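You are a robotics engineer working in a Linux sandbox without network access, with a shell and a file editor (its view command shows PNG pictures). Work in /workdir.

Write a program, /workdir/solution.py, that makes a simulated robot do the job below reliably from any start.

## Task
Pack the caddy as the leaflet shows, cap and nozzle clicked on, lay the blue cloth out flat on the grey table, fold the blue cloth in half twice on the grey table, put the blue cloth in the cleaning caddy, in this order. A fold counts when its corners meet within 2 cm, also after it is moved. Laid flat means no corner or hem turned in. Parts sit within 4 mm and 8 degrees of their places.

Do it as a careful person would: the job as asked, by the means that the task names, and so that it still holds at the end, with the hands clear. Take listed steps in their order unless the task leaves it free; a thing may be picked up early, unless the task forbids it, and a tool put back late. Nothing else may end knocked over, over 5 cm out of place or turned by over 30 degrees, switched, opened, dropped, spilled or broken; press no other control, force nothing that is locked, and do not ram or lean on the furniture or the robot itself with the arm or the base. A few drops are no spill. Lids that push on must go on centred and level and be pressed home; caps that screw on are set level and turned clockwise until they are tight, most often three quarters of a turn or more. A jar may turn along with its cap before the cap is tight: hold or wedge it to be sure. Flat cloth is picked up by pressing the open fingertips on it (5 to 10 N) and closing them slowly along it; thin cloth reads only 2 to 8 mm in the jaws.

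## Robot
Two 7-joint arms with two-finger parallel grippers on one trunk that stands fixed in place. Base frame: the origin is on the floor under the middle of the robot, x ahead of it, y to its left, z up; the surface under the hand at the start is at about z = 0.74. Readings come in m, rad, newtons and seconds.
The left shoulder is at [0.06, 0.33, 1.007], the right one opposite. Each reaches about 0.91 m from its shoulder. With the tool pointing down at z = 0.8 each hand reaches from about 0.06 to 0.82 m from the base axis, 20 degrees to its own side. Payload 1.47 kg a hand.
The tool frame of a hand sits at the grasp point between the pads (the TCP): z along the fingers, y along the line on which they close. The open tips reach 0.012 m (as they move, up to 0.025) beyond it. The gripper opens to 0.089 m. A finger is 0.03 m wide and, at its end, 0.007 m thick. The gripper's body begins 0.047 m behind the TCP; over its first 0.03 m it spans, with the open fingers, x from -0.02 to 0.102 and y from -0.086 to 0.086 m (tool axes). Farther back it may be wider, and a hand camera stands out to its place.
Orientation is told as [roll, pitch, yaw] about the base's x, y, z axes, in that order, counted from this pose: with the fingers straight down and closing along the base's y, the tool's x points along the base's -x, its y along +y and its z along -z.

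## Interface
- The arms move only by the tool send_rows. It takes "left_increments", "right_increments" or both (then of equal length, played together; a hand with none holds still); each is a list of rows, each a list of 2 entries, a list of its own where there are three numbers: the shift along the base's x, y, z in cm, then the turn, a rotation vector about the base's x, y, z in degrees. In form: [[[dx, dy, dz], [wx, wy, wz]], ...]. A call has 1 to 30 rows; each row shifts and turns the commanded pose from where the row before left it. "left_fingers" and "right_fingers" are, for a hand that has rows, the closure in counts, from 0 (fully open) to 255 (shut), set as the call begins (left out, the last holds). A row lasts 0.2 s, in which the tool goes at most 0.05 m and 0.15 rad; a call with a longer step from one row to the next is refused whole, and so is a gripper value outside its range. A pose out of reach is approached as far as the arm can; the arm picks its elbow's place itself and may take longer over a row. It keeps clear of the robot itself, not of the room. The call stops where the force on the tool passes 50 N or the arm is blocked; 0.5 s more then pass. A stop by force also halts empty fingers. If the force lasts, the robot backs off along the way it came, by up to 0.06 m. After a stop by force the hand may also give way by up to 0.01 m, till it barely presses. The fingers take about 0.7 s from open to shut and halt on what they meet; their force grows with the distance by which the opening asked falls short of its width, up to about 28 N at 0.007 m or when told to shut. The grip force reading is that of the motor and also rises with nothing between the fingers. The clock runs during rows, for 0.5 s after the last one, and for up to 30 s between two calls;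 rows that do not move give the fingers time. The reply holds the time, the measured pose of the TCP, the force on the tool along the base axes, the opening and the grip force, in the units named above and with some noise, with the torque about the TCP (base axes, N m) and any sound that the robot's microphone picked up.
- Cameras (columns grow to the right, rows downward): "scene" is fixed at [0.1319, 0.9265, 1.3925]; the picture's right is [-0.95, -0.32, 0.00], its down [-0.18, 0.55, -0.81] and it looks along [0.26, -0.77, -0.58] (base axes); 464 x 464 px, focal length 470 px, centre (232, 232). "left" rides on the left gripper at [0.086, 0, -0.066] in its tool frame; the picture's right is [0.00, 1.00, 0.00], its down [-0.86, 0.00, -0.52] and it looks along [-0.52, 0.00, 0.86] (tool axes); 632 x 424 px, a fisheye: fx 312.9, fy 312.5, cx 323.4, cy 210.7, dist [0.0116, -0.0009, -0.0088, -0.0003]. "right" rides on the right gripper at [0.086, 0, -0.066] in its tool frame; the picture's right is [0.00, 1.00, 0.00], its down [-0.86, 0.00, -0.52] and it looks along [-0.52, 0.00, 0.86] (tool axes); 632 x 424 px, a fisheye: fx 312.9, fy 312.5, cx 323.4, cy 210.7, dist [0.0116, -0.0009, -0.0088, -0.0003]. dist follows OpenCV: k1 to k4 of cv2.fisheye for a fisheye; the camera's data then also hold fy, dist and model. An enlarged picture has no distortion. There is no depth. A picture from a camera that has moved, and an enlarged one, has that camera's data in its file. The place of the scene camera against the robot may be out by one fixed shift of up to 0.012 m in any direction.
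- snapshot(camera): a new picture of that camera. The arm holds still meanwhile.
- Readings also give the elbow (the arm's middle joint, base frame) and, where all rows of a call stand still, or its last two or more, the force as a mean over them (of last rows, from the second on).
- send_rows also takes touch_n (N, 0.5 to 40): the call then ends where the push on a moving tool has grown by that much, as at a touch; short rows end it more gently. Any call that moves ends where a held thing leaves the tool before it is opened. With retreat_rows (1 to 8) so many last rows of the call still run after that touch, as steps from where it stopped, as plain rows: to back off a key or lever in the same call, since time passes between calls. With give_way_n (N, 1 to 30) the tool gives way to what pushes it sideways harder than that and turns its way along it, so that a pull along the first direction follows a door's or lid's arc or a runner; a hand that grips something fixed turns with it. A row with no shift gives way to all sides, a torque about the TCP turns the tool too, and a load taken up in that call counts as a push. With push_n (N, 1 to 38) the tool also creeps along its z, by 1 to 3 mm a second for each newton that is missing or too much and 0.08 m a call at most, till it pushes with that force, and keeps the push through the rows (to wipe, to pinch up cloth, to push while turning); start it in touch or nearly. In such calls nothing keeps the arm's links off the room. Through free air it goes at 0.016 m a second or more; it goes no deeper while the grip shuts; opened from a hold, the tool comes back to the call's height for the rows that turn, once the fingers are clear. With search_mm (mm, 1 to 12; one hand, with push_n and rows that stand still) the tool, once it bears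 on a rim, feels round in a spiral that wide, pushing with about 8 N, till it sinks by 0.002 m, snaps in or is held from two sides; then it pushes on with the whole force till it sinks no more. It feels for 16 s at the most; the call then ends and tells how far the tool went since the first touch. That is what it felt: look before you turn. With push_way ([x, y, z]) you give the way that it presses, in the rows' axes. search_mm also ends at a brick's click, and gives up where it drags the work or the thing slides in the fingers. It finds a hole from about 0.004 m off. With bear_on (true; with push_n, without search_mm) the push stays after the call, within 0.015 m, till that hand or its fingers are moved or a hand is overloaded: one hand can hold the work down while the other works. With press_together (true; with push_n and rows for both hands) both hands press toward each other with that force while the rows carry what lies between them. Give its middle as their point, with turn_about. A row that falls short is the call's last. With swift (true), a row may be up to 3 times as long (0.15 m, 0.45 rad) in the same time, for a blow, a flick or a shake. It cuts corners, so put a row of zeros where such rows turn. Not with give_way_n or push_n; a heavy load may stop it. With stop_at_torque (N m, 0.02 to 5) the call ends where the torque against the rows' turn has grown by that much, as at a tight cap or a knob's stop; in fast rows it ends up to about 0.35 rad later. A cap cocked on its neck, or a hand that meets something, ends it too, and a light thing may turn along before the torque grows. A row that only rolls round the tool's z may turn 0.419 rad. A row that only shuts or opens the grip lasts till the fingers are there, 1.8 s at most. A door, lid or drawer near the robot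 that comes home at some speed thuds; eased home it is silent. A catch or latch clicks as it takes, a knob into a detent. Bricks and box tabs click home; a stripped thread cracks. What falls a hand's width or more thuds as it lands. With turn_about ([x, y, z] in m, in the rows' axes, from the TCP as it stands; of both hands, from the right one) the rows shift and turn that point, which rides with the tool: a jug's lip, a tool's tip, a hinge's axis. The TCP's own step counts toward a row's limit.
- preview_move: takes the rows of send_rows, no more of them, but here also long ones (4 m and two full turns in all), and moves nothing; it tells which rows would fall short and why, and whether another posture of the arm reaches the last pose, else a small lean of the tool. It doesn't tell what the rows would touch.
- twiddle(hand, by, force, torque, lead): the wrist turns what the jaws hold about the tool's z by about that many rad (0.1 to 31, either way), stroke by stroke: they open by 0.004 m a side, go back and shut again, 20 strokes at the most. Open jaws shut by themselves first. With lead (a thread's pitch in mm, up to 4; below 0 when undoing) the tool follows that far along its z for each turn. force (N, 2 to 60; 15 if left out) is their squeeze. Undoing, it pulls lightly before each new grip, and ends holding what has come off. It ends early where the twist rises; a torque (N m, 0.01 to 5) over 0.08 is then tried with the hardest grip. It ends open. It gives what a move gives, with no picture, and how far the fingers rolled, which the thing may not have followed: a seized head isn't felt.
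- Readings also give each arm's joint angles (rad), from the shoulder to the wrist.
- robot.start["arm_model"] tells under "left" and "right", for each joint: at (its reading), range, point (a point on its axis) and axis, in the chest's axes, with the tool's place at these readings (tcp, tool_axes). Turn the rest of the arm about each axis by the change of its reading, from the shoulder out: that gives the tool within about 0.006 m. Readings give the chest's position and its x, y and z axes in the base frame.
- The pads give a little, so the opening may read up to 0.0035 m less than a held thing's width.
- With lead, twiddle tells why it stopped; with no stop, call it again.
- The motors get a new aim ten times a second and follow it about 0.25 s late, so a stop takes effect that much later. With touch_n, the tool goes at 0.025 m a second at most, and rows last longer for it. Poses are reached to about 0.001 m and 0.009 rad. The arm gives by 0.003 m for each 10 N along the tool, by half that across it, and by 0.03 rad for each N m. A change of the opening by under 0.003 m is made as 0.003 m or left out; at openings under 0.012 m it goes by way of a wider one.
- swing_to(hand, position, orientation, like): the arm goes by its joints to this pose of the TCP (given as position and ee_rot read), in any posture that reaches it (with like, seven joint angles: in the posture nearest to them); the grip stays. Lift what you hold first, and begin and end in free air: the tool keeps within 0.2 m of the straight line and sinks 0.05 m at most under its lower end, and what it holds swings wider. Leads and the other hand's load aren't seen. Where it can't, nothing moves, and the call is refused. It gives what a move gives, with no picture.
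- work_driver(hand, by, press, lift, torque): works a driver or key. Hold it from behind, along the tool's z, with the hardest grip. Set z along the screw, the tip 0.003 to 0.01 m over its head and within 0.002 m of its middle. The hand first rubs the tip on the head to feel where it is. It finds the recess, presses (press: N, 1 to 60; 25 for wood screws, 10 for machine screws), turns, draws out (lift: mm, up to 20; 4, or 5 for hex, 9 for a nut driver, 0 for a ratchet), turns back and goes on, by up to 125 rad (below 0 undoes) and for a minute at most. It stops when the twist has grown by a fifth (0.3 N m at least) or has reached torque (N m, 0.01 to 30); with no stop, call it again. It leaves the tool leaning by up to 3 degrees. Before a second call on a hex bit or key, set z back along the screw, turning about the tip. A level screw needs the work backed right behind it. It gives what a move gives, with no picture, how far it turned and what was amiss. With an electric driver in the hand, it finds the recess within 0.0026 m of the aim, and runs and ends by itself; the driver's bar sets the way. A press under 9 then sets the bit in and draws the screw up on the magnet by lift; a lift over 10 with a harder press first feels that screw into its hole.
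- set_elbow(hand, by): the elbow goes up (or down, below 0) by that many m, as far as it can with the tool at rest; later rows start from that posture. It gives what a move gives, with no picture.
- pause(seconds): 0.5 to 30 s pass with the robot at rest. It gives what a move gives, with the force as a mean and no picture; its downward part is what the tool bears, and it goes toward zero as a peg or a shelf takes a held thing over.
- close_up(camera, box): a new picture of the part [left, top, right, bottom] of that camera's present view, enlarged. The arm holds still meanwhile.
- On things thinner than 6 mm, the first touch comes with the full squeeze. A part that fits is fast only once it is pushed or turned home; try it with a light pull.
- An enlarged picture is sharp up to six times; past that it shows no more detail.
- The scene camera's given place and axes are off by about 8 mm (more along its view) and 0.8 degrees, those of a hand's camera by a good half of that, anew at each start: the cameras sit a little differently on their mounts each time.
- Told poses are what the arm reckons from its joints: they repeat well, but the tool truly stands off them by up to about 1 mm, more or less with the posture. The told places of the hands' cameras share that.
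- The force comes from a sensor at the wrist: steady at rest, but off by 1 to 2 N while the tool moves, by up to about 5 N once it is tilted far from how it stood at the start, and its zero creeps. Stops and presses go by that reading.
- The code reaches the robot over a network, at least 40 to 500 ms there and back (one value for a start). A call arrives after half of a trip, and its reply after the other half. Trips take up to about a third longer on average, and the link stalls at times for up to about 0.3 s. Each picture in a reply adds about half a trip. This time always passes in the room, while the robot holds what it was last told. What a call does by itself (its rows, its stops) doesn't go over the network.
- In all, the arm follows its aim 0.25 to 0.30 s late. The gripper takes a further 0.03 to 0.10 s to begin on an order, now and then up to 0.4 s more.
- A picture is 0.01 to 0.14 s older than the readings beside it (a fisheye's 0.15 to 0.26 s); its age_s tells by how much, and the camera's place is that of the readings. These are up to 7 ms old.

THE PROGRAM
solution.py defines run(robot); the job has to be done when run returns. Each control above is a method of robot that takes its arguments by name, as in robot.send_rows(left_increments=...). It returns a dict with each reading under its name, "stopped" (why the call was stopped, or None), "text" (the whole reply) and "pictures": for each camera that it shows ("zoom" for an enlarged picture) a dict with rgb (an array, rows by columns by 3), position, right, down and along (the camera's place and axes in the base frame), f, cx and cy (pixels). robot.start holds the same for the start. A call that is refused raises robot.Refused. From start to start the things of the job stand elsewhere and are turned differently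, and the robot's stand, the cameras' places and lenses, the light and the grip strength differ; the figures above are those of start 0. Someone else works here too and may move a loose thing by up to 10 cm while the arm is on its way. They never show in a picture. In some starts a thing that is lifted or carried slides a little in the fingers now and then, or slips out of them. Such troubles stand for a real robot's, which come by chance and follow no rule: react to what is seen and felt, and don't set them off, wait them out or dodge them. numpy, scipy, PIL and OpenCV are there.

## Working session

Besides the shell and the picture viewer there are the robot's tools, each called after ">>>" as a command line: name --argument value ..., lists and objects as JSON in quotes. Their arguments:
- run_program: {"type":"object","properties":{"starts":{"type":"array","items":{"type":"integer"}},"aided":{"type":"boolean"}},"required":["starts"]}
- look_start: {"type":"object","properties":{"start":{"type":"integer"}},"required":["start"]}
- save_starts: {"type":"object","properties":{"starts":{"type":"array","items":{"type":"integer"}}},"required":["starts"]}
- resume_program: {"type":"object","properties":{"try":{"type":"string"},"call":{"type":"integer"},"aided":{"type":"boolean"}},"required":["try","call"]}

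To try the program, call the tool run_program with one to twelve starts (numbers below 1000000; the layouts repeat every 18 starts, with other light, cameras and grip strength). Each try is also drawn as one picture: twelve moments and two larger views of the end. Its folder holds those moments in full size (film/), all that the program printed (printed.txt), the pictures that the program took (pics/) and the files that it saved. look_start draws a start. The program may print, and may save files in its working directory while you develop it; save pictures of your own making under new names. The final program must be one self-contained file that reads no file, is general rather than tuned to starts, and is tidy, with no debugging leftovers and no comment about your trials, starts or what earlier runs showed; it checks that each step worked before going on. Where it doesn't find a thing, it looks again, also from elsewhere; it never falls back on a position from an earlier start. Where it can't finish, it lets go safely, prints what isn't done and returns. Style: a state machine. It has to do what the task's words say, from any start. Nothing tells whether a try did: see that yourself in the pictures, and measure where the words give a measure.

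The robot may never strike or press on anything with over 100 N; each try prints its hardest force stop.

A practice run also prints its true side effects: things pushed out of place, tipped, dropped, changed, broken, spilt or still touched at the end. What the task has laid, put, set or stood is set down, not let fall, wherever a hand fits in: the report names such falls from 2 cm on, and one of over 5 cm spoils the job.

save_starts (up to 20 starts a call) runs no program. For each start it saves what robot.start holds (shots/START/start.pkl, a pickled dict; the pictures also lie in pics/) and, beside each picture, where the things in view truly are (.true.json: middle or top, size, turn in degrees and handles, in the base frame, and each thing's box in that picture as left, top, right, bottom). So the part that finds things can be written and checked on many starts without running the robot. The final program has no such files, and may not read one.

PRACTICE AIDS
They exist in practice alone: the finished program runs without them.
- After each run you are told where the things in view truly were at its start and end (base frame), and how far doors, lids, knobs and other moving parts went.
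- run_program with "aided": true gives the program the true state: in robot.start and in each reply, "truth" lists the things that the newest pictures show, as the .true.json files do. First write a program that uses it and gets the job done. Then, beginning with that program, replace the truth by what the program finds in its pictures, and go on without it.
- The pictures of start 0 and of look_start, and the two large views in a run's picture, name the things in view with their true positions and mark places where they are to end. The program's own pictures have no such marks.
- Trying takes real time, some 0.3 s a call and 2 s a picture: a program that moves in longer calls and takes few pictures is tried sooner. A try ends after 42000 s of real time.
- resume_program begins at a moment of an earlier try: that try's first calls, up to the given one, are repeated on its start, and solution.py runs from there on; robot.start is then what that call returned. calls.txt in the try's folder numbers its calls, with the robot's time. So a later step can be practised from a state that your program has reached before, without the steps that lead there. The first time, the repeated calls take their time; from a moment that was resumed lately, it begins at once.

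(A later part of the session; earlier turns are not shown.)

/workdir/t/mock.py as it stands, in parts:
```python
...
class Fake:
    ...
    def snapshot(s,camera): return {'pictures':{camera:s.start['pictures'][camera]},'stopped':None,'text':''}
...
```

```bash
cd /workdir && cat src/a_base.py src/d_room.py
```

```text
"""Packs the cleaning caddy, lays the blue cloth out flat, folds it twice and puts it in the caddy.

The job is a state machine: each state is a method of Packer or Folder that acts, checks the outcome with the hands'
cameras or by feel, and returns the next state. Lengths are in metres and angles in radians unless told otherwise;
a pose is a pair (p, R) of the TCP's place and the tool's axes in the base frame.
"""
from collections import Counter
from dataclasses import dataclass, replace
from functools import cached_property
from itertools import product

import cv2
import numpy as np
from scipy.ndimage import gaussian_filter1d, maximum_filter1d
from scipy.spatial.transform import Rotation

HANDS = ("left", "right")
SIDE = {"left": 1, "right": -1}
UP = np.array([0.0, 0.0, 1.0])
TOOL_DOWN = np.diag([-1.0, 1.0, -1.0])
FULL_GAP = 0.0887
BOTH_OPEN = dict.fromkeys(HANDS, FULL_GAP)
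TABLE, BOARD_TOP, CADDY_TOP, HOLE_FLOOR = 0.74, 0.758, 0.769, 0.745
NEAR_EDGE, FAR_EDGE = 0.2, 0.78


# ---------------------------------------------------------------- geometry

def unit(v):
    v = np.asarray(v, float)
    return v / np.maximum(np.linalg.norm(v, axis=-1, keepdims=True), 1e-12)


def turn(rotvec):
    return cv2.Rodrigues(np.asarray(rotvec, float))[0]


def rotvec(matrix):
    return Rotation.from_matrix(matrix).as_rotvec()


def angle(a, b):
    return float(np.arccos(np.clip(unit(a) @ unit(b), -1.0, 1.0)))


def heading(azimuth):
    return np.array([np.cos(azimuth), np.sin(azimuth), 0.0])


def azimuth_of(v):
    return float(np.arctan2(v[1], v[0]))


def at_height(point, z):
    return np.array([point[0], point[1], z])


def tool_axes(camera_side, lean=0.0):
    """Fingers down with the camera towards that azimuth; a positive lean lifts the camera."""
    x = heading(camera_side)
    return np.column_stack([x, np.cross(-UP, x), -UP]) @ turn([0.0, lean, 0.0])


def tip_length(gap):
    """How far the fingertips reach beyond the TCP at that opening."""
    return float(np.sqrt(0.055 ** 2 - (gap / 2 - 0.008) ** 2) - 0.0289)


def other(hand):
    return "left" if hand == "right" else "right"


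# ---------------------------------------------------------------- the arms

class Arm:
    """Kinematics of one arm, from the model that the robot hands out; it works on many poses at once."""

    def __init__(self, start, hand):
        model = start["arm_model"][hand]
        chest, axes = np.array(start["chest position"]), np.array(start["chest axes"])
        self.zero = np.array(model["at"])
        self.points = np.array(model["point"]) @ axes + chest
        self.axes = unit(np.array(model["axis"]) @ axes)
        self.skews = np.cross(np.eye(3), self.axes[:, None])
        self.tcp = np.array(model["tcp"]) @ axes + chest
        self.tool = Rotation.from_matrix((np.array(model["tool_axes"]) @ axes).T).as_matrix()
        self.shoulder = self.points[0]
        self.low, self.high = np.array(model["range"]).T
        self.low[[3, 5]], self.high[5] = (0.7, -1.2), 2.7

    def forward(self, q):
        R, t = np.tile(np.eye(3), (len(q), 1, 1)), np.zeros((len(q), 3))
        points, axes = np.empty((2, len(q), 7, 3))
        for i, skew in enumerate(self.skews):
            points[:, i], axes[:, i] = R @ self.points[i] + t, R @ self.axes[i]
            by = (q[:, i] - self.zero[i])[:, None, None]
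            R = R @ (np.eye(3) + np.sin(by) * skew + (1 - np.cos(by)) * skew @ skew)
            t = points[:, i] - R @ self.points[i]
        return R @ self.tcp + t, R @ self.tool, points, axes

    def postures(self, p, R):
        """Joint angles for poses, with the elbow up and the wrist bent down; not a number where out of reach."""
        away = p - 0.25 * R[..., 2] - self.shoulder
        q = np.tile([0.0, 0.0, 0.0, 1.9, 0.0, 1.24, 0.0], (len(p), 1))
        q[:, 0] = np.arctan2(away[:, 1], away[:, 0])
        _, tool, _, axes = self.forward(q)
        across = unit(R[..., 1] - R[:, 2:, 1] * (R[..., 2] - UP) / np.minimum(R[:, 2:, 2] - 1, -0.1))
        q[:, 6] = np.arctan2((np.cross(tool[..., 1], across) * axes[:, 6]).sum(1), (tool[..., 1] * across).sum(1))
        todo = np.flatnonzero(np.linalg.norm(away, axis=1) < 0.73)
        solved = np.zeros(len(p), bool)
        for _ in range(20):
            if not len(todo):
                break
            tcp, tool, points, axes = self.forward(q[todo])
            error = np.c_[p[todo] - tcp, 0.25 * rotvec(R[todo] @ tool.transpose(0, 2, 1)), -0.05 * q[todo, 2]]
            J = np.dstack([np.cross(axes, tcp[:, None] - points), 0.25 * axes, 0 * axes[..., :1]])
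            J[:, 2, 6] = 0.05
            step = np.linalg.solve(J @ J.transpose(0, 2, 1) + 2e-4 * np.eye(7), J @ error[..., None])[..., 0]
            q[todo] += step * np.minimum(1.0, 0.6 / (np.abs(step).max(1, keepdims=True) + 1e-9))
            q[:, :6] = np.clip(q[:, :6], self.low[:6], self.high[:6])
            solved[todo] = np.abs(error[:, :6]).max(1) < 5e-4
            todo = todo[~solved[todo]]
        q[:, 6] = (q[:, 6] + np.pi) % (2 * np.pi) - np.pi
        return np.where(solved[:, None], q, np.nan)

    def posture(self, p, R):
        return self.postures(np.array([p], float), np.array([R]))[0]

    def track(self, q, path):
        """The postures that the arm passes through on rows, where it always moves its joints as little as it can."""
        postures = [q]
        for (p, R), share in product(path, (0.5, 1.0)):
            tcp, tool, points, axes = (a[0] for a in self.forward(postures[-1][None]))
            J = np.c_[np.cross(axes, tcp - points), axes]
            error = share * np.r_[p - tcp, rotvec(R @ tool.T)]
            postures.append(postures[-1] + J @ np.linalg.solve(J.T @ J + 1e-4 * np.eye(6), error))
        return np.array(postures)

    def elbow(self, q):
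        return self.forward(q[None])[2][0, 3]

    def spine(self, q):
        """Points along the arm from the shoulder to the hand."""
        joints = self.forward(np.nan_to_num(q))[2]
        links = [np.linspace(joints[:, a], joints[:, b], 6, axis=1) for a, b in ((0, 3), (3, 5), (5, 6))]
        return np.concatenate(links, 1)

    def slack(self, q):
        """Room left in the tightest joint, in rad; below zero where the pose can't be held."""
        return np.nan_to_num(np.minimum(q - self.low, self.high - q).min(-1), nan=-1.0)


class Body:
    """Moves the two arms and keeps the newest readings."""

    STEP, TURN = 0.048, 0.145

    def __init__(self, robot):
        self.robot = robot
        self.reading = robot.start
        self.arms = {hand: Arm(robot.start, hand) for hand in HANDS}

    def call(self, name, **arguments):
        reply = getattr(self.robot, name)(**arguments)
        if "left_position" in reply:
            self.reading = reply
        return reply

    def pose(self, hand):
        R = Rotation.from_euler("xyz", self.reading[hand + "_ee_rot"]).as_matrix() @ TOOL_DOWN
        return np.array(self.reading[hand + "_position"]), R

    def at(self, hand):
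        return np.array(self.reading[hand + "_position"])

    def joints(self, hand):
        return np.array(self.reading[hand + "_joint angles"])

    def gap(self, hand):
        return self.reading[hand + "_finger_gap"]

    def grips(self, hand):
        return self.reading[hand + "_grip_force"] > 12

    def force(self, hand):
        return np.array(self.reading[hand + "_force"])

    def follow(self, paths, gaps=None, **options):
        """Plays lists of poses, a row each; gaps sets the jaws' openings as it begins."""
        count = max(len(path) for path in paths.values())
        rows = {}
        for hand, path in paths.items():
            poses = [self.pose(hand)] + list(path) + [path[-1]] * (count - len(path))
            rows[hand] = [[(100 * (b[0] - a[0])).tolist(), np.degrees(rotvec(b[1] @ a[1].T)).tolist()]
                          for a, b in zip(poses, poses[1:])]
        for first in range(0, count, 30):
            arguments = {hand + "_increments": rows[hand][first:first + 30] for hand in rows}
            for hand, gap in (gaps or {}).items():
                arguments[hand + "_fingers"] = int(np.clip(round(255 * (1 - gap / FULL_GAP)), 0, 255))
            reply = self.call("send_rows", **arguments, **options)
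            if reply["stopped"]:
                break
        return reply

    def line(self, start, end, count):
        swing = rotvec(end[1] @ start[1].T)
        return [(start[0] + s * (end[0] - start[0]), turn(s * swing) @ start[1])
                for s in np.arange(1, count + 1) / count]

    def rows_needed(self, start, end, step):
        return max(1, int(np.ceil(max(np.linalg.norm(end[0] - start[0]) / step,
                                      np.linalg.norm(rotvec(end[1] @ start[1].T)) / self.TURN))))

    def through(self, routes, step=STEP):
        """Rows along straight legs through the given poses, the hands keeping pace leg by leg."""
        paths = {hand: [] for hand in routes}
        last = {hand: self.pose(hand) for hand in routes}
        for leg in range(max(len(route) for route in routes.values())):
            ends = {hand: route[min(leg, len(route) - 1)] for hand, route in routes.items()}
            ends = {hand: (np.asarray(p, float), last[hand][1] if R is None else R) for hand, (p, R) in ends.items()}
            count = max(self.rows_needed(last[hand], ends[hand], step) for hand in routes)
            for hand in routes:
                paths[hand] += self.line(last[hand], ends[hand], count)
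            last = ends
        return paths

    def rows_along(self, hand, poses, step=STEP):
        """Rows at an even pace along a chain of poses, keeping its sharp corners."""
        poses = [self.pose(hand)] + poses
        path, kept = [], poses[0]
        for pose, after in zip(poses[1:], poses[2:] + [None]):
            straight = after is not None and angle(pose[0] - kept[0], after[0] - pose[0]) < 0.5
            passed_by = straight and self.rows_needed(kept, after, step) == 1
            if not passed_by and not np.allclose(pose[0], kept[0], atol=1e-6):
                path, kept = path + self.line(kept, pose, self.rows_needed(kept, pose, step)), pose
        return path

    def move(self, hand, p, R=None, gap=None, step=STEP, **options):
        return self.follow(self.through({hand: [(p, R)]}, step), None if gap is None else {hand: gap}, **options)

    def still(self, hands, rows, gaps=None, **options):
        return self.follow({hand: [self.pose(hand)] * rows for hand in hands}, gaps, **options)

    def way_round(self, hand, p, R, pieces=10):
        """Poses on the way to a pose that keep the joints off their stops."""
        arm, now = self.arms[hand], self.joints(hand)
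        goal = arm.posture(p, R)
        if np.isnan(goal[0]):
            return self.line(self.pose(hand), (p, R), pieces)
        shares = np.arange(pieces + 1)[:, None] / pieces
        places, turns, _, _ = arm.forward(now + shares * (goal - now))
        places[:, 2] = self.at(hand)[2] + shares[:, 0] * (p[2] - self.at(hand)[2])
        return list(zip(places[1:-1], turns[1:-1])) + [(p, R)]

    def keeps_posture(self, hand, path):
        """Whether those rows leave the elbow up and the joints off their stops."""
        arm = self.arms[hand]
        passed, usual = arm.track(self.joints(hand), path), arm.posture(*path[-1])
        return np.isnan(usual[0]) or (np.abs(passed[4:, [0, 6]]).max(initial=0) < arm.high[0] - 0.02
                                      and arm.slack(passed[-1]) > min(0.15, arm.slack(usual) - 0.08)
                                      and arm.elbow(passed[-1])[2] > arm.elbow(usual)[2] - 0.1)

    def swing(self, hand, p, R):
        """Goes by the joints into the usual posture for a pose, and tells whether the robot would."""
        like, orientation = self.arms[hand].posture(p, R), Rotation.from_matrix(R @ TOOL_DOWN).as_euler("xyz")
        arguments = {"position": np.asarray(p).tolist(), "orientation": orientation.tolist(), "like": like.tolist()}
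        try:
            return not np.isnan(like[0]) and not self.call("swing_to", hand=hand, **arguments)["stopped"]
        except self.robot.Refused:
            return False

    def is_at(self, hand, p, R, within=0.003):
        now, turned = self.pose(hand)
        return np.linalg.norm(now - p) < within and np.linalg.norm(rotvec(R @ turned.T)) < 12 * within


# ---------------------------------------------------------------- what stands in the way

CELL = 0.0025
GRID = np.dstack([*np.meshgrid(np.arange(440) * CELL - 0.1, np.arange(760) * CELL - 1.0), np.full((760, 440), TABLE)])


def to_cells(points):
    return (np.asarray(points)[..., :2] - GRID[0, 0, :2]) / CELL


def look_up(image, points):
    cells = np.clip(np.rint(to_cells(points)), 0, np.array(image.shape[::-1]) - 1).astype(int)
    return image[cells[..., 1], cells[..., 0]]


def paint(image, points, value):
    cv2.fillConvexPoly(image, cv2.convexHull(np.int32(16 * to_cells(points).reshape(-1, 2))), float(value), shift=4)
    return image


def widened(image, margin):
    width = 2 * round(margin / CELL) + 1
    shape = cv2.MORPH_ELLIPSE if width < 20 else cv2.MORPH_RECT
    return cv2.dilate(image, cv2.getStructuringElement(shape, (width, width)) if width > 3 else np.ones((3, 3)))


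class Room:
    """What stands on the table, as far as it has been seen, and how high it reaches."""

    def __init__(self, shoulders):
        self.slabs, self.parts, self.packed = {}, {}, set()
        self.cloth, self.cloth_top = np.zeros(GRID.shape[:2], bool), TABLE + 0.075
        x, y = GRID[..., 0], GRID[..., 1]
        basket, desk = 0.1 * ((x > 0.69) & (y < -0.2)), 0.2 * ((x > 0.6) & (y < -0.7))
        robot = 0.33 * ((x < 0.03) & (np.abs(y) < 0.4))
        self.fixed = np.float32(TABLE + np.max([basket, desk, robot], axis=0))
        for shoulder in shoulders:
            paint(self.fixed, shoulder + 0.07 * SPOKES, 0.92)

    def lay(self, laid):
        """Notes a slab's new place; the packed parts go along with the caddy."""
        old = self.slabs.get(laid.slab)
        for part in self.packed if laid.slab is CADDY else ():
            placed = self.parts[part]
            shift = laid.place(old.own(placed.centre)) - placed.centre
            self.parts[part] = placed.moved(shift * [1, 1, 0], turn((laid.yaw - old.yaw) * UP))
        self.slabs[laid.slab] = laid

    def doubt(self, placed):
        """How much it counts against a sighting that it is far from where the part was last seen, or from the board."""
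        known = self.parts.get(placed.part, self.slabs.get(BOARD))
        return 0.0 if known is None else 0.6 * min(np.linalg.norm((placed.centre - known.centre)[:2]), 0.4) ** 1.5

    def floors(self):
        """The height of the table and of the wooden things on it."""
        image = np.full(GRID.shape[:2], TABLE, np.float32)
        for slab, laid in self.slabs.items():
            paint(image, laid.place(slab.outline), slab.top)
            for hollow in slab.pockets + [[x, y, 0] + radius * SPOKES for x, y, radius in slab.holes]:
                paint(image, laid.place(hollow), HOLE_FLOOR)
        return image

    def supports(self, point, radius):
        """The heights that a part near that point may rest at."""
        around = point + radius * np.linspace(0, 1, 7)[:, None, None] * SPOKES
        heights = {round(float(height), 3) for height in np.unique(look_up(self.floors(), around))}
        return sorted(heights | (set(np.arange(TABLE + 0.01, self.cloth_top, 0.02)) if self.on_cloth(point) else set()))

    def on_cloth(self, point):
        return look_up(self.cloth, point + 0.03 * SPOKES).mean() > 0.45

    def bears(self, placed, within):
        """Whether there is something at the right height under the part's weight."""
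        foot = placed.centre[2] - placed.part.rise(placed.axis)
        weight = placed.at(placed.part.length * (0.35 if placed.part is NOZZLE else 0.5))
        if placed.part is BRUSH and placed.axis[2] > 0.9 and abs(foot - HOLE_FLOOR) > 0.003:
            return False
        return self.on_cloth(weight) or bool((np.abs(np.array(self.supports(weight, within)) - foot) < 0.003).any())

    def heights(self, but=(), leaflet_from=0.74, with_cloth=True):
        leaflet = TABLE + np.clip(1.4 * (GRID[..., 0] - leaflet_from), 0, 0.3) * (GRID[..., 1] < 0.27)
        inward = CELL * cv2.distanceTransform(np.uint8(self.cloth), cv2.DIST_L2, 5)
        cloth = np.minimum(TABLE + 0.004 * self.cloth + 1.5 * inward, self.cloth_top if with_cloth else TABLE)
        image = np.float32(np.max([self.floors(), self.fixed, leaflet, cloth], axis=0))
        for slab, laid in self.slabs.items():
            if slab.pegs:
                paint(image, min(laid.place(slab.pegs), key=lambda peg: peg[0]) + 0.004 * SPOKES, slab.top + 0.009)
        for rings in (placed.rings() for part, placed in self.parts.items() if part not in but):
            for pair in zip(rings, rings[1:]):
                image = np.maximum(image, paint(np.zeros_like(image), np.array(pair), np.max(pair, axis=(0, 1))[2]))
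        return image

    def hides(self, view, but=None):
        """Where the packed parts stand in a picture."""
        covers = [self.parts[part].cover(view) for part in self.packed if part is not but]
        width = 2 * round(0.002 / view.grain(view.on_level(view.size / 2, TABLE))) + 1
        return cv2.dilate(np.uint8(np.any(covers + [0 * view.fingers], axis=0)), np.ones((width, width))) > 0

    def see_cloth(self, view):
        level = GRID + 0.015 * UP
        shown = view.sample(view.fingers, level) < 0.5
        blue = np.uint8(view.sample(view.coloured("blue") & view.on_table, level) > 0.5)
        self.cloth[shown] = cv2.morphologyEx(blue, cv2.MORPH_OPEN, np.ones((3, 3)))[shown] > 0


def box_points(xs, ys, zs, spacing):
    return np.array(list(product(*(np.linspace(a, b, int(abs(b - a) / spacing) + 2) for a, b in (xs, ys, zs)))))


def hand_shape(narrow, wide):
    """Points on the fingers and on the rest of the hand, in the tool frame, over a range of openings."""
    tip, inner, outer = tip_length(narrow), narrow / 2, wide / 2
    fingers = box_points((-0.015, 0.015), (inner, outer + 0.0075), (tip - 0.04, tip), 0.009)
    rest = np.r_[box_points((-0.02, 0.02), (outer, outer + 0.042), (-0.075, tip - 0.046), 0.02),
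                 box_points((-0.02, 0.102), (0.0, 0.025), (-0.09, -0.047), 0.024),
                 box_points((-0.038, 0.038), (0.0, 0.05), (-0.15, -0.08), 0.026),
                 box_points((-0.042, 0.042), (0.0, 0.04), (-0.29, -0.17), 0.03)]
    return tuple(np.r_[points, points * [1, -1, 1]] for points in (fingers, rest))


class Obstacles:
    """Heights round the table, widened by several margins, and how far a hand keeps above them."""

    def __init__(self, heights):
        self.maps = {margin: widened(heights, margin) for margin in (0.0025, 0.008, 0.02, 0.045)}

    def above(self, points, margin):
        return (points[..., 2] - look_up(self.maps[margin], points)).min(-1)

    def clearance(self, p, R, points, margin):
        """For each pose, the least height over the obstacles of points that ride with the tool."""
        return self.above(p[:, None] + points @ R.transpose(0, 2, 1), margin)

    def arm_clearance(self, arm, q):
        """The least height over the obstacles of the forearm and of the wrist with its motors."""
        _, _, joints, axes = arm.forward(np.nan_to_num(q))
        wrist, across = joints[:, 5], 0.08 * axes[:, 5]
        ends = (joints[:, 3], wrist), (joints[:, 6] - 0.06 * axes[:, 6], wrist), (wrist - across, wrist + across)
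        return self.above(np.concatenate([np.linspace(*pair, 4, axis=1) for pair in ends], axis=1), 0.045) - 0.055
```

```bash
cd /workdir && cat src/h_fold.py src/i_run.py
```

```text
# ---------------------------------------------------------------- folding the cloth

STEPS = ("pack the caddy", "lay the cloth out flat", "fold the cloth once", "fold the cloth twice",
         "put the cloth in the caddy")


class Folder(Packer):
    """The states that lay the cloth flat, fold it twice and put it in the caddy."""

    def __init__(self, robot):
        super().__init__(robot)
        self.hem = self.quad = self.flap = self.open_side = self.overhanging = None
        self.pinches, self.lower_corners, self.misleading = {}, {}, []
        self.cloth_centre, self.skew, self.steps_done = np.array([0.44, 0.0, TABLE]), 0.0, 0

    def after_packing(self):
        self.steps_done = 1
        if self.room.cloth.any():
            self.cloth_centre = GRID[self.room.cloth].mean(0)
        return self.find_corners

    def go(self, routes, step=Body.STEP, gap=None, **options):
        gaps = None if gap is None else dict.fromkeys(routes, gap)
        return self.body.follow(self.body.through(routes, step), gaps, **options)

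    def shift(self, hands, shifts, step=Body.STEP, gap=None, **options):
        """Moves the hands through places that are given from where each of them is."""
        routes = {hand: [(self.body.at(hand) + shift, None) for shift in shifts] for hand in hands}
        return self.go(routes, step, gap, **options)

    def holds_cloth(self, hands):
        return all(0.0008 < self.body.gap(hand) < 0.016 for hand in hands)

    def planner(self):
        return ClothPlanner(self.body, self.room)

    def outline(self, hand, point, radius):
        return Outline(self.cameras.look(hand, point + radius * SPOKES, 0.0))

    def note_cloth(self, outline):
        """Takes the cloth's place from an outline, and tells whether that is where it was expected."""
        before = self.cloth_centre
        if outline.area > 0.005:
            self.cloth_centre = at_height(outline.points.mean(0), TABLE)
            self.room.cloth = paint(np.zeros(GRID.shape[:2], np.float32), outline.points, 1) > 0
        return outline.area > 0.005 and np.linalg.norm(self.cloth_centre - before) < 0.06

    def look_at_folded(self, radius):
        """The cloth's four sides as seen from straight above; the other hand meanwhile looks where the caddy is."""
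        for _ in range(3):
            x, y, _ = self.cloth_centre
            caddy = self.room.slabs[CADDY].centre
            self.travel({"left": overhead(max(x, 0.32), y, 0.99 + radius, 20),
                         "right": overhead(caddy[0], min(caddy[1], y - 0.33))}, gaps=BOTH_OPEN)
            outline = self.outline("left", self.cloth_centre, radius)
            if outline.seen.mean() < 0.9:
                outline = Outline(self.cameras.look("left"))
            if self.note_cloth(outline):
                break
        self.see_slab(CADDY, self.cameras.look("right"))
        return outline.quad

    def hover(self, poses, gap=FULL_GAP):
        """Takes the hands over those poses; if the arms get in each other's way, the farther hand goes first."""
        goals = {hand: (at_height(p, 0.86), R) for hand, (p, R) in poses.items()}
        return (self.travel(goals, gaps=dict.fromkeys(goals, gap))
                or all(self.travel({hand: goals[hand]}) for hand in sorted(goals, key=lambda hand: -goals[hand][0][0])))

    def see_pinch(self, hand, pinch, within):
        return self.outline(hand, pinch.point, within + 0.045).pinch_near(pinch, within)

    def still_there(self, hand, corner):
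        """Whether a close look shows a corner of the folded cloth where it was."""
        points = self.outline(hand, corner.point, 0.07).points
        return np.linalg.norm(points[(points @ corner.outward).argmax()] - corner.point) < 0.025

    def trust(self, pinch):
        """A place's score, less for each time that a try near it came to nothing."""
        return pinch.score - 0.5 * sum(np.linalg.norm(pinch.point - point) < 0.015 for point in self.misleading)

    def find_corners(self):
        """Looks at the crumpled cloth from both sides, and picks two places on one hem to lift it by."""
        self.attempt("find two corners of the cloth", 12)
        x, y, _ = self.cloth_centre
        x = max(min(x, GRID[self.room.cloth, 0].min(initial=1) + 0.12), 0.34)
        self.room.cloth_top, self.steps_done = TABLE + 0.075, 1
        self.travel({hand: overhead(x, y + 0.15 * side, 1.14, 22) for hand, side in SIDE.items()}, gaps=BOTH_OPEN)
        wide = {hand: self.cameras.look(hand) for hand in HANDS}
        self.see_slab(CADDY, wide["right"])
        self.see_slab(BOARD, wide["left"])
        whole = max((Outline(view) for view in wide.values()), key=lambda outline: outline.area)
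        if not self.note_cloth(whole):
            return self.find_corners if whole.area > 0.005 else self.find_cloth
        planner = self.planner()
        cramped = planner.flat_place(1)[1] < 0.006
        if cramped and BOARD in self.room.slabs and not self.attempts["make room for the cloth"]:
            return self.widen_gap
        outlines = {hand: Outline(self.cameras.look(hand, whole.points[::10], 0.02)) for hand in HANDS}
        return self.choose_hem(planner, outlines)

    def whole_hems(self, outlines):
        """Pairs of corners, with how likely each is the two ends of a hem that runs counter-clockwise (1)
        or clockwise (-1) from the right hand's to the left hand's."""
        outline = outlines["left"]
        for left, right, way in product(*(outlines[hand].corners[:5] for hand in HANDS), (1, -1)):
            start, apart = outline.index_of(right.point), np.linalg.norm(left.point - right.point)
            length = way * (outline.index_of(left.point) - start) % len(outline.points)
            if 250 < length < 400 and 0.15 < apart < CLOTH_SIDE + 0.02 and left.point[1] > right.point[1] - 0.08:
                pinches = {"left": left.pinch(left.edges[int(way < 0)]),
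                           "right": right.pinch(right.edges[int(way > 0)])}
                trusts, straight = [self.trust(pinch) for pinch in pinches.values()], apart > max(0.32, length / 1100)
                wheeled = abs(unit(left.point - right.point)[0])
                merit = (min(trusts) + 0.3 * sum(trusts) + (0.6 - 0.6 * wheeled if straight else -0.3 - 0.6 * (way < 0))
                         - 50 * max(outline.hollow(start, way * length) - 0.012, 0) - 0.02 * max(length - 365, 0))
                yield merit, way, pinches, 0.135

    def part_hems(self, outlines):
        """Corners, each with a place some way along a hem that leads off from it, and how likely that hem is free."""
        for (hand, outline), way in product(outlines.items(), (1, -1)):
            spin = -SIDE[hand] * way
            for corner, length in product(outline.corners[:3], range(150, 300, 10)):
                start = outline.index_of(corner.point)
                held, short = corner.pinch(corner.edges[int(spin > 0)]), outline.hem_at(start + spin * length, spin)
                if short and (held.point - short.point)[1] * SIDE[hand] > -0.05:
                    merit = (self.trust(held) + self.trust(short) + length / 400 + 0.3 - 0.4 * (way < 0)
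                             - 40 * max(outline.hollow(start, spin * length) - 0.005, 0))
                    yield 0.2 * merit, way, {hand: held, other(hand): short}, max(0.0004 * length, 0.08)

    def choose_hem(self, planner, outlines):
        """Takes the likeliest hem that the hands can get at and lift, and finds where it is to be laid;
        the cloth is first drawn clear where the only good ones lie too close to something."""
        places, crowded = {}, None
        hems = sorted([*self.whole_hems(outlines), *self.part_hems(outlines)], key=lambda hem: -hem[0])
        for merit, way, pinches, half in hems[:80]:
            if crowded and merit < 0.9:
                break
            short_hand = next((hand for hand in HANDS if not pinches[hand].at_corner), None)
            if way not in places:
                places[way], _ = planner.flat_place(way)
            self.hem, self.pinches = replace(places[way], half=half, short_hand=short_hand), pinches
            poses, _ = holding_poses(pinches)
            routes = {hand: [pinches[hand].pose()] + route for hand, route in hoisting(poses, self.hem).items()}
            if hands_apart(poses) > 0.025 and planner.ease([routes], 0.04, 0.11)[0] > 0.02:
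                return self.take_hem
            free = {hand: pinch for hand, pinch in pinches.items() if planner.free_run(*pinch.pose(), np.zeros((1, 3)))}
            if len(free) == 1 and merit > 0.33 and not crowded and self.attempts["draw the cloth clear"] < 3:
                crowded = self.hem, free
        if crowded is None:
            return self.find_corners
        self.hem, self.pinches = crowded
        return self.draw_clear

    def draw_clear(self):
        """Presses the fingertips on the place that is free, and draws the cloth towards that hand's side."""
        self.attempt("draw the cloth clear", 3)
        (hand, pinch), = self.pinches.items()
        p, R = pinch.pose(0.02, -0.008)
        towards = unit(SIDE[hand] * self.hem.line + 2 * (self.hem.middle - self.cloth_centre))
        shifts = np.linspace(0, 0.085, 18)[:, None] * towards
        way = shifts[max(self.planner().free_run(p, R, shifts) - 1, 0)]
        if self.hover({hand: (p, R)}, 0.02) and self.see_pinch(hand, pinch, 0.025):
            self.go({hand: [(p + z * UP, R) for z in (0.06, 0.03, 0.008)]}, 0.02)
            self.go({hand: [(p, R)] * 3}, push_n=5)
            self.shift([hand], [way], 0.008, push_n=5)
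            self.shift([hand], [0.02 * UP, 0.08 * UP], 0.02)
            self.cloth_centre = self.cloth_centre + way / 2
        return self.find_corners

    def find_cloth(self):
        x, y = LOOKOUTS[self.attempt("find the cloth", 6) % len(LOOKOUTS)]
        self.note_cloth(Outline(self.look_down_on(x, y)))
        return self.find_corners

    def widen_gap(self):
        """Pushes the end of the board that is in the cloth's way a little aside."""
        self.attempt("make room for the cloth", 1)
        board = self.room.slabs[BOARD]
        side = np.sign(board.own(self.room.slabs[CADDY].centre)[0])
        self.push_board(side, {along: 5 * board.place([0, along, 0])[1] for along in (-0.11, -0.08, 0.08, 0.11)}, 0.06)
        return self.find_corners

    def pinch_hem(self, pinches):
        """Pinches those places after a close look, and tells whether all are then held; if not, none is."""
        todo = {hand: pinch for hand, pinch in pinches.items() if not self.holds_cloth([hand])}
        for gap, outside, within in ((0.04, 0.005, 0.025), (0.05, 0.01, 0.04)):
            if not self.hover({hand: pinch.pose() for hand, pinch in todo.items()}, gap):
                break
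            seen = {hand: self.see_pinch(hand, pinch, within) for hand, pinch in todo.items()}
            if None in seen.values():
                self.misleading += [todo[hand].point for hand in todo if seen[hand] is None]
                break
            poses = {hand: pinch.pose(gap, outside) for hand, pinch in seen.items()}
            self.go({hand: [(p + z * UP, R) for z in (0.06, 0.03, 0.008)] for hand, (p, R) in poses.items()}, 0.02)
            self.go({hand: [pose] * 3 for hand, pose in poses.items()}, push_n=7)
            self.shift(seen, [0.0005 * UP] * 2, gap=0)
            todo = {hand: seen[hand] for hand in seen if not self.holds_cloth([hand])}
            if not todo:
                return True
            self.shift(todo, [0.02 * UP, 0.06 * UP], 0.02)
        self.misleading += [pinch.point for pinch in todo.values()]
        for hand in set(pinches) - set(todo):
            self.body.move(hand, at_height(self.body.at(hand), 0.803), step=0.02)
            self.let_cloth_go([hand], pinches[hand].out)
        return False

    def let_cloth_go(self, hands, out):
        """Opens while moving outward, so that the pinched pleat unrolls."""
        self.shift(hands, [0.05 * out, 0.05 * out + 0.03 * UP], 0.025, 0.05)

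    def take_hem(self):
        poses, first = holding_poses(self.pinches)
        if first is not None:
            if not self.pinch_hem({first: self.pinches[first]}):
                return self.find_corners
            self.shift([first], [poses[first][0] - self.pinches[first].pose()[0]], 0.02)
        return self.hang_cloth if self.pinch_hem(self.pinches) else self.find_corners

    def hang_cloth(self):
        """Lifts the cloth till it hangs free, and stretches the hem between the hands; one that is held short of
        a corner is to be laid that much less to that side."""
        tries = self.attempt("lay the cloth flat", 7)
        self.go(hoisting({hand: self.body.pose(hand) for hand in HANDS}, self.hem))
        self.go(replace(self.hem, half=0.175).routes(LAYING[:1]), touch_n=2)
        self.hem.half = np.linalg.norm(self.body.at("left") - self.body.at("right")) / 2 - 0.002
        aside = SIDE.get(self.hem.short_hand, 0) * (self.hem.half - Hem.half)
        self.hem.middle = self.hem.middle + aside * self.hem.line
        return self.brush_out if tries > 2 and tries % 2 else self.draw_out

    def brush_out(self):
        """Drags the lower hem over the table on its other face, which opens a corner that stays turned under."""
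        self.go(self.hem.routes(BRUSHING[:1] * 4), 0.035)
        self.go(self.hem.routes(BRUSHING[1:] + LAYING[:1] * 4), 0.03)
        return self.draw_out

    def draw_out(self):
        """Draws the hanging cloth out over the table, and lets its hem go."""
        self.go(self.hem.routes(LAYING), 0.035)
        self.let_cloth_go(HANDS, self.hem.out)
        self.cloth_centre, self.misleading = self.hem.middle, []
        return self.check_flat

    def check_flat(self):
        self.quad = self.look_at_folded(0.24)
        if self.quad is None or not self.quad.is_flat(0.009 + 0.0015 * self.attempts["lay the cloth flat"]):
            return self.find_corners
        self.room.cloth_top, self.steps_done = TABLE + 0.03, 2
        return self.first_fold

    def first_fold(self):
        """Lifts the cloth by a hem, and turns it so that the hands can later take an end of the strip side by side."""
        self.attempt("fold the cloth", 5)
        planner = self.planner()
        self.hem = planner.strip_place()
        out = planner.side_to_lift(self.quad, self.hem)
        self.skew = self.quad.skew(out)
        if not self.pinch_hem(self.quad.pinches(out)):
            return self.check_flat
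        self.hem.half = np.linalg.norm(self.body.at("left") - self.body.at("right")) / 2
        self.go(peeling({hand: self.body.pose(hand) for hand in HANDS}, self.quad.centre, self.hem), 0.035)
        return self.lay_half

    def lay_half(self):
        """Drags the lower hem over the table till its corners trail, lays half of the cloth down and looks where they
        lie; it is lifted again if one of them is turned in."""
        hem, tries = self.hem, self.attempt("lay half of the cloth down", 15)
        self.body.still(HANDS, 2)
        self.go(hem.routes(HALVING[1:]), 0.03)
        if not self.holds_cloth(HANDS):
            return self.put_cloth_down
        self.lower_corners, whole = {}, True
        for hand, side in SIDE.items():
            expected = Corner(hem.middle + side * CLOTH_SIDE / 2 * hem.line, np.array([-hem.out, -side * hem.line]))
            outline = self.outline(hand, expected.point, 0.09)
            seen = outline.square_corner(expected, 0.05)
            self.lower_corners[hand] = (seen or expected).point
            whole &= seen is not None and outline.distance_to(seen.point) < 0.013
        if whole or tries % 3 == 0:
            return self.close_first_fold
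        self.go(hem.routes([(-0.1, 0.95), (0.0, 1.1), HALVING[0]]), 0.035)
        return self.lay_half

    def put_cloth_down(self):
        """Lets a cloth that one hand has lost down on the table, to be laid out anew."""
        self.go({hand: [(at_height(self.body.at(hand), 0.815), None)] for hand in HANDS}, 0.03)
        self.let_cloth_go(HANDS, self.hem.out)
        self.cloth_centre = self.hem.middle
        return self.find_corners

    def close_first_fold(self):
        """Brings the held corners down on the lower ones, sharing the cloth's skew out along and across."""
        targets = [self.lower_corners[hand] + self.skew / 2 * (side * self.hem.out + self.hem.line)
                   - side * INSET * self.hem.line for hand, side in SIDE.items()]
        line = unit(at_height(targets[0] - targets[1], 0))
        self.hem = Hem(np.mean(targets, axis=0), line, np.cross(UP, line), self.hem.half)
        self.go(self.hem.routes([(-0.057, 0.825), (-0.045, 0.81)]), 0.02)
        self.let_cloth_go(HANDS, self.hem.out)
        self.cloth_centre, self.open_side = self.hem.middle - CLOTH_SIDE / 4 * self.hem.out, self.hem.out
        return self.check_first_fold

    def check_first_fold(self):
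        self.quad = self.look_at_folded(0.22)
        if self.quad is None or not self.quad.measures(CLOTH_SIDE + 0.004, CLOTH_SIDE / 2, 0.022):
            return self.find_corners
        self.steps_done, self.open_side = 3, self.quad.normal(self.open_side)
        return self.second_fold

    def second_fold(self):
        """Ploughs up both layers at the far end, with the outer fingers on the table."""
        self.attempt("fold the cloth again", 6)
        end, gap = self.quad.normal(np.cross(UP, self.open_side)), 0.048
        corner, across = self.quad.corner(self.open_side + 2 * end), np.cross(end, UP)
        lean = turn(np.radians(4) * np.cross(UP, end))
        tips = {hand: (at_height(place + 0.005 * end, TABLE + 0.0003), lean @ tool_axes(azimuth_of(camera)))
                for hand, (place, camera) in side_by_side(corner.point, end, across).items()}
        poses = {hand: (by_tip(tip, R, gap, end), R) for hand, (tip, R) in tips.items()}
        self.hover({hand: (p + (0.02 if hand == "right" else 0.1) * R[:, 0], R) for hand, (p, R) in poses.items()})
        if not self.still_there("right", corner):
            return self.check_first_fold
        sinking = {hand: [(p + z * UP, R) for z in (0.07, 0.012, 0.003)] for hand, (p, R) in poses.items()}
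        self.go(sinking, 0.025, gap)
        if not all(self.body.is_at(hand, p + 0.003 * UP, R, 0.006) for hand, (p, R) in poses.items()):
            self.shift(HANDS, [0.08 * UP])
            return self.check_first_fold
        self.go({hand: [(p - 0.001 * UP, R)] * 3 for hand, (p, R) in poses.items()}, push_n=5)
        for share in (2 / 3, 1 / 3):
            self.shift(HANDS, [-gap / 6 * end], gap=share * gap, push_n=5)
        self.shift(HANDS, [-0.005 * end + 0.001 * UP] * 2, gap=0)
        if not self.holds_cloth(HANDS):
            self.shift(HANDS, [np.zeros(3), 0.02 * end + 0.01 * UP, 0.02 * end + 0.06 * UP], 0.02, 0.03)
            return self.check_first_fold
        self.flap = (corner, end)
        return self.close_second_fold

    def close_second_fold(self):
        """Turns the end over, looks whether the strip has slid meanwhile, and wipes the held hems on to the near ones.
        The flap draws in sideways as it unrolls, so it is carried a little towards the open side."""
        corner, end = self.flap
        across, target = np.cross(end, UP), self.quad.corner(self.open_side - 2 * end)
        goal = target.point + 0.045 * end + ((self.body.at("right") - corner.point) @ across + 0.004) * across
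        way = at_height(goal - self.body.at("right"), 0)
        arc = ((0.02, 0.02), (0.2, 0.09), (0.5, 0.12), (0.8, 0.075))
        self.shift(HANDS, [share * way + z * UP for share, z in arc], 0.025)
        seen = self.outline("right", target.point, 0.08).square_corner(target, 0.03) or target
        way = at_height(goal + (seen.point - target.point) @ end * end, 0.781) - self.body.at("right")
        self.shift(HANDS, [way + 0.012 * end + 0.015 * UP, way], 0.02)
        self.shift(HANDS, [-0.065 * end, -0.07 * end + 0.03 * UP], 0.02, 0.03)
        poses = {hand: self.body.pose(hand) for hand in HANDS}
        self.go({hand: [(p + 0.06 * R[:, 0] + 0.07 * UP, R)] for hand, (p, R) in poses.items()})
        self.cloth_centre = target.point + CLOTH_SIDE / 4 * (end - across)
        return self.check_second_fold

    def check_second_fold(self):
        self.quad = self.look_at_folded(0.15)
        if self.quad is None or not self.quad.measures(CLOTH_SIDE / 2 + 0.003, CLOTH_SIDE / 2 + 0.003, 0.025):
            return self.find_corners
        self.steps_done, self.open_side = 4, self.quad.normal(self.open_side)
        return self.push_to_edge

    def open_corner(self):
        """The corner of the twice folded cloth at which its own four corners lie."""
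        return self.quad.corner(self.open_side + np.cross(self.open_side, UP))

    def push_to_edge(self):
        """The right hand's lower pad waits below the table's edge, and the left hand's open fingers push the folded
        cloth by its far side till its open corner stands out over that pad."""
        self.attempt("bring the cloth to the table's edge", 6)
        corner, forward = self.open_corner().point, self.quad.normal(np.cross(self.open_side, UP))
        back = np.mean([self.quad.corner(side * self.open_side - forward).point for side in (1, -1)], axis=0)
        touch = at_height(back - 0.011 * forward, TABLE + tip_length(FULL_GAP) + 0.0015)
        R = tool_axes(azimuth_of(-forward))

        def short_of_edge(point, x=NEAR_EDGE - OVERHANG):
            return max((x - point[0]) / forward[0], 0) * forward

        def waiting(y, z=TABLE - 0.0195):
            return under_edge(NEAR_EDGE - 0.006, y + 0.011, z)

        beside = (corner + short_of_edge(corner))[1] - 0.04
        if not self.travel({"left": (at_height(touch - 0.016 * forward, 0.86), R), "right": waiting(beside, 0.82)},
                           gaps={"left": FULL_GAP, "right": 0.08}):
            return self.check_second_fold
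        if not self.still_there("left", self.quad.corner(self.open_side - forward)):
            return self.check_second_fold
        sinking = [under_edge(NEAR_EDGE - 0.009, beside, TABLE + z) for z in (0.015, -0.005)] + [waiting(beside)] * 2
        self.go({"left": [(touch - 0.016 * forward + z * UP, R) for z in (0.02, 0.002, 0, 0)], "right": sinking}, 0.02)
        push = short_of_edge(corner, NEAR_EDGE + 0.005)
        for _ in range(4):
            touch, corner = touch + push, corner + push
            step = 0.012 if push[0] < -0.03 else 0.005
            self.go({"right": [waiting((corner + short_of_edge(corner))[1])], "left": [(touch, R)]}, step)
            self.cloth_centre = corner + CLOTH_SIDE / 4 * (-forward - self.open_side)
            corner = self.see_overhang(corner)
            if corner is None:
                break
            push = short_of_edge(corner)
            if push[0] > -0.002:
                self.overhanging = corner
                return self.take_folded
        return self.leave_edge

    def see_overhang(self, expected):
        """The open corner as the right hand sees it from the side: how near the layers reach, and how far to the right.
        Only what is close to the cloth's bulk counts, since the table's narrow rim may look blue too."""
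        view = self.cameras.look("right", expected, 0.05)
        blue = np.uint8(view.coloured("blue"))
        blue, bulk = (cv2.morphologyEx(blue, cv2.MORPH_OPEN, np.ones((width, width))) for width in (3, 13))
        points = view.on_level(np.argwhere(blue & cv2.dilate(bulk, np.ones((41, 41))))[:, ::-1], CLOTH_LEVEL)
        points = points[np.linalg.norm(points - expected, axis=1) < 0.05]
        if len(points) < 100:
            return None
        x = points[:, 0].min()
        return np.array([x, points[points[:, 0] < x + 0.02, 1].min(), CLOTH_LEVEL])

    def leave_edge(self):
        """Takes the hands up from the table's edge and apart, to look at the folded cloth anew."""
        left, right = (self.body.at(hand) for hand in HANDS)
        self.go({"left": [(left + [0.004, 0, 0.004], None), (at_height(left, 0.87), None),
                          (at_height(left + [0, 0.1, 0], 0.95), None)],
                 "right": [(right + [-0.004, 0, 0.004], None), (at_height(right - [0.004, 0, 0], 0.87), None),
                           (at_height(right + [0.1, -0.08, 0], 0.95), tool_axes(-np.pi / 2))]}, 0.025)
        return self.check_second_fold

    def take_folded(self):
        """Raises the pad under the open corner, slides it in while the left hand holds against, and takes the four
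        layers by their faces; then lifts a little and looks whether one of them has stayed behind."""
        tries, corner = self.attempt("pick up the folded cloth", 4), self.overhanging
        y, inside = corner[1] + 0.011, (NEAR_EDGE + 0.007, corner[1] + 0.011, TABLE + 0.005, 38)
        rising = [(NEAR_EDGE - 0.006, y, TABLE + z, lean) for z, lean in ((-0.019, 30), (-0.004, 33), (0.004, 38))]
        self.go({"right": [under_edge(*station) for station in rising + [inside]]}, 0.005)
        if not self.body.is_at("right", *under_edge(*inside), 0.004):
            return self.leave_edge
        for gap in (0.055, 0.035, 0.018, 0.0):
            self.go({"right": [under_edge(*inside, max(gap, 0.006))]}, gap=gap)
        self.shift(["left"], [[0.012, 0, 0], [0.012, 0, 0.1]], 0.025)
        p, R = self.body.pose("right")
        self.go({"right": [(p + [0.004, 0, 0.02], R), (p + [0.035, 0.012, 0.07], R)]}, 0.015)
        patch = corner + box_points((0.008, 0.022), (0.006, 0.018), (0, 0), 0.003)
        view = self.cameras.look("right", corner, 0.06)
        left_behind = tries <= 2 and np.nanmean(view.sample(view.coloured("blue"), patch)) > 0.5
        if self.holds_cloth(["right"]) and not left_behind:
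            return self.hoist_folded
        self.go({"right": [(p + [0.012, 0, 0.02], R), (p + [0.008, 0, 0.003], R)]}, 0.015)
        self.shift(["right"], [np.zeros(3), [-0.03, 0, 0.012], [-0.04, 0, 0.08]], 0.015, 0.04)
        return self.leave_edge

    def hoist_folded(self):
        """Lifts the cloth till it hangs by that corner."""
        p, R = self.body.pose("right")
        self.travel({"left": overhead(*LOOKOUTS[0])})
        hanging = p + [0.085, 0, 0.23]
        self.go({"right": [(p + [0.035, 0, 0.06], R), (hanging, tool_axes(-np.pi / 2)),
                           (at_height(hanging, STOWING[0][1]), None)]}, 0.03)
        return self.stow_folded

    def stow_folded(self):
        """Carries the cloth to the caddy, looks whether that is still in its place, and draws it into the tray."""
        self.attempt("find the caddy's tray", 6)
        (route, way), before = self.planner().stowing(), self.room.slabs[CADDY].place(CADDY.outline)
        self.body.follow({"right": self.body.rows_along("right", self.body.way_round("right", *route[0]), 0.035)})
        self.body.still(["right"], 2)
        if not self.holds_cloth(["right"]):
            return self.find_corners
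        view = self.cameras.look("right")
        self.confirm_slab(CADDY, view, view.coloured("blue")) or self.see_slab(CADDY, view)
        if np.abs(self.room.slabs[CADDY].place(CADDY.outline) - before).max() > 0.012:
            return self.stow_folded
        self.go({"right": route}, 0.025)
        if not self.body.is_at("right", *route[-1], 0.015):
            raise GiveUp("the hand doesn't get down into the caddy's tray")
        self.shift(["right"], [0.012 * way + 0.004 * UP, 0.03 * way + 0.03 * UP, 0.03 * way + 0.08 * UP], 0.015, 0.035)
        return self.check_stowed

    def check_stowed(self):
        """Looks whether the cloth lies within the tray and still has its folded size."""
        caddy = self.room.slabs[CADDY]
        tray = caddy.place(CADDY.pockets[0].mean(0))
        self.travel({"right": overhead(*tray[:2], 1.1, 20)}, gaps={"right": FULL_GAP})
        outline = Outline(self.cameras.look("right", tray + 0.17 * SPOKES, 0.0), HOLE_FLOOR + 0.008)
        own = caddy.own(outline.points[::10])
        beyond = np.abs(own - CADDY.pockets[0].mean(0)) - np.ptp(CADDY.pockets[0], axis=0) / 2
        if outline.area < 0.7 * (CLOTH_SIDE / 2) ** 2 or beyond[:, :2].max() > 0.015:
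            raise GiveUp("the cloth doesn't lie within the caddy's tray")
        self.steps_done = 5
        return self.finish

    def finish(self):
        for hand in HANDS:
            self.park(hand)

    def let_everything_go(self):
        """Lowers what the hands hold till it rests on something, opens them and takes them clear."""
        for hand in (hand for hand in HANDS if 0.0008 < self.body.gap(hand) < 0.055 and self.body.grips(hand)):
            self.body.move(hand, at_height(self.body.at(hand), LOW), step=0.01, touch_n=3)
            self.let_go(hand, FULL_GAP)
        self.finish()


def run(robot):
    job = Folder(robot)
    state = job.look_round
    try:
        while state is not None:
            state = state()
    except (GiveUp, robot.Refused) as reason:
        job.let_everything_go()
        print(f"Stopped: {reason}. Not done: {'; '.join(STEPS[job.steps_done:])}.")
```

```bash
cd /workdir && sed -n 45,80p runs/052_start101/calls.txt | cut -c1-330; ls runs/052_start101 runs/052_start101/film
```

```text
45 91.0 s close_up
46 93.9 s send_rows
47 94.0 s snapshot
48 101.8 s send_rows
49 105.3 s send_rows
50 105.5 s close_up
51 108.0 s send_rows
52 110.0 s send_rows
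53 111.8 s send_rows
54 115.6 s send_rows
55 116.5 s send_rows
56 118.4 s send_rows
57 119.5 s send_rows
58 121.8 s send_rows
59 122.7 s send_rows
60 125.2 s send_rows
61 126.3 s send_rows
62 128.2 s send_rows
63 129.3 s send_rows
64 132.3 s send_rows
65 134.2 s send_rows
66 135.2 s send_rows
67 137.5 s send_rows
68 138.4 s send_rows
69 140.3 s send_rows
70 141.4 s send_rows
71 147.6 s send_rows
72 153.2 s send_rows
73 153.3 s snapshot
74 162.4 s send_rows
75 162.6 s close_up
76 164.5 s send_rows
77 166.4 s send_rows
78 168.3 s send_rows
79 172.0 s send_rows
80 172.2 s close_up
runs/052_start101:
calls.txt
film
film.png
pics
printed.txt
solution.py

runs/052_start101/film:
00_0s.png
01_29s.png
02_58s.png
03_81s.png
04_108s.png
05_137s.png
06_193s.png
07_249s.png
08_317s.png
09_397s.png
10_500s.png
11_599s.png
```

```bash
cd /workdir && cat > solution.py <<'EOF'
import numpy as np
def run(robot):
    s = robot.start
    for k, v in s.items():
        if k not in ("pictures", "arm_model", "truth"):
            print(k, v)
    r = robot.snapshot(camera="left")
    r2 = robot.snapshot(camera="scene")
    for t in r2.get("truth", []):
        print(t)
    r = robot.pause(seconds=0.5)
    print(r["text"])
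EOF
```

```text
(no output)
```

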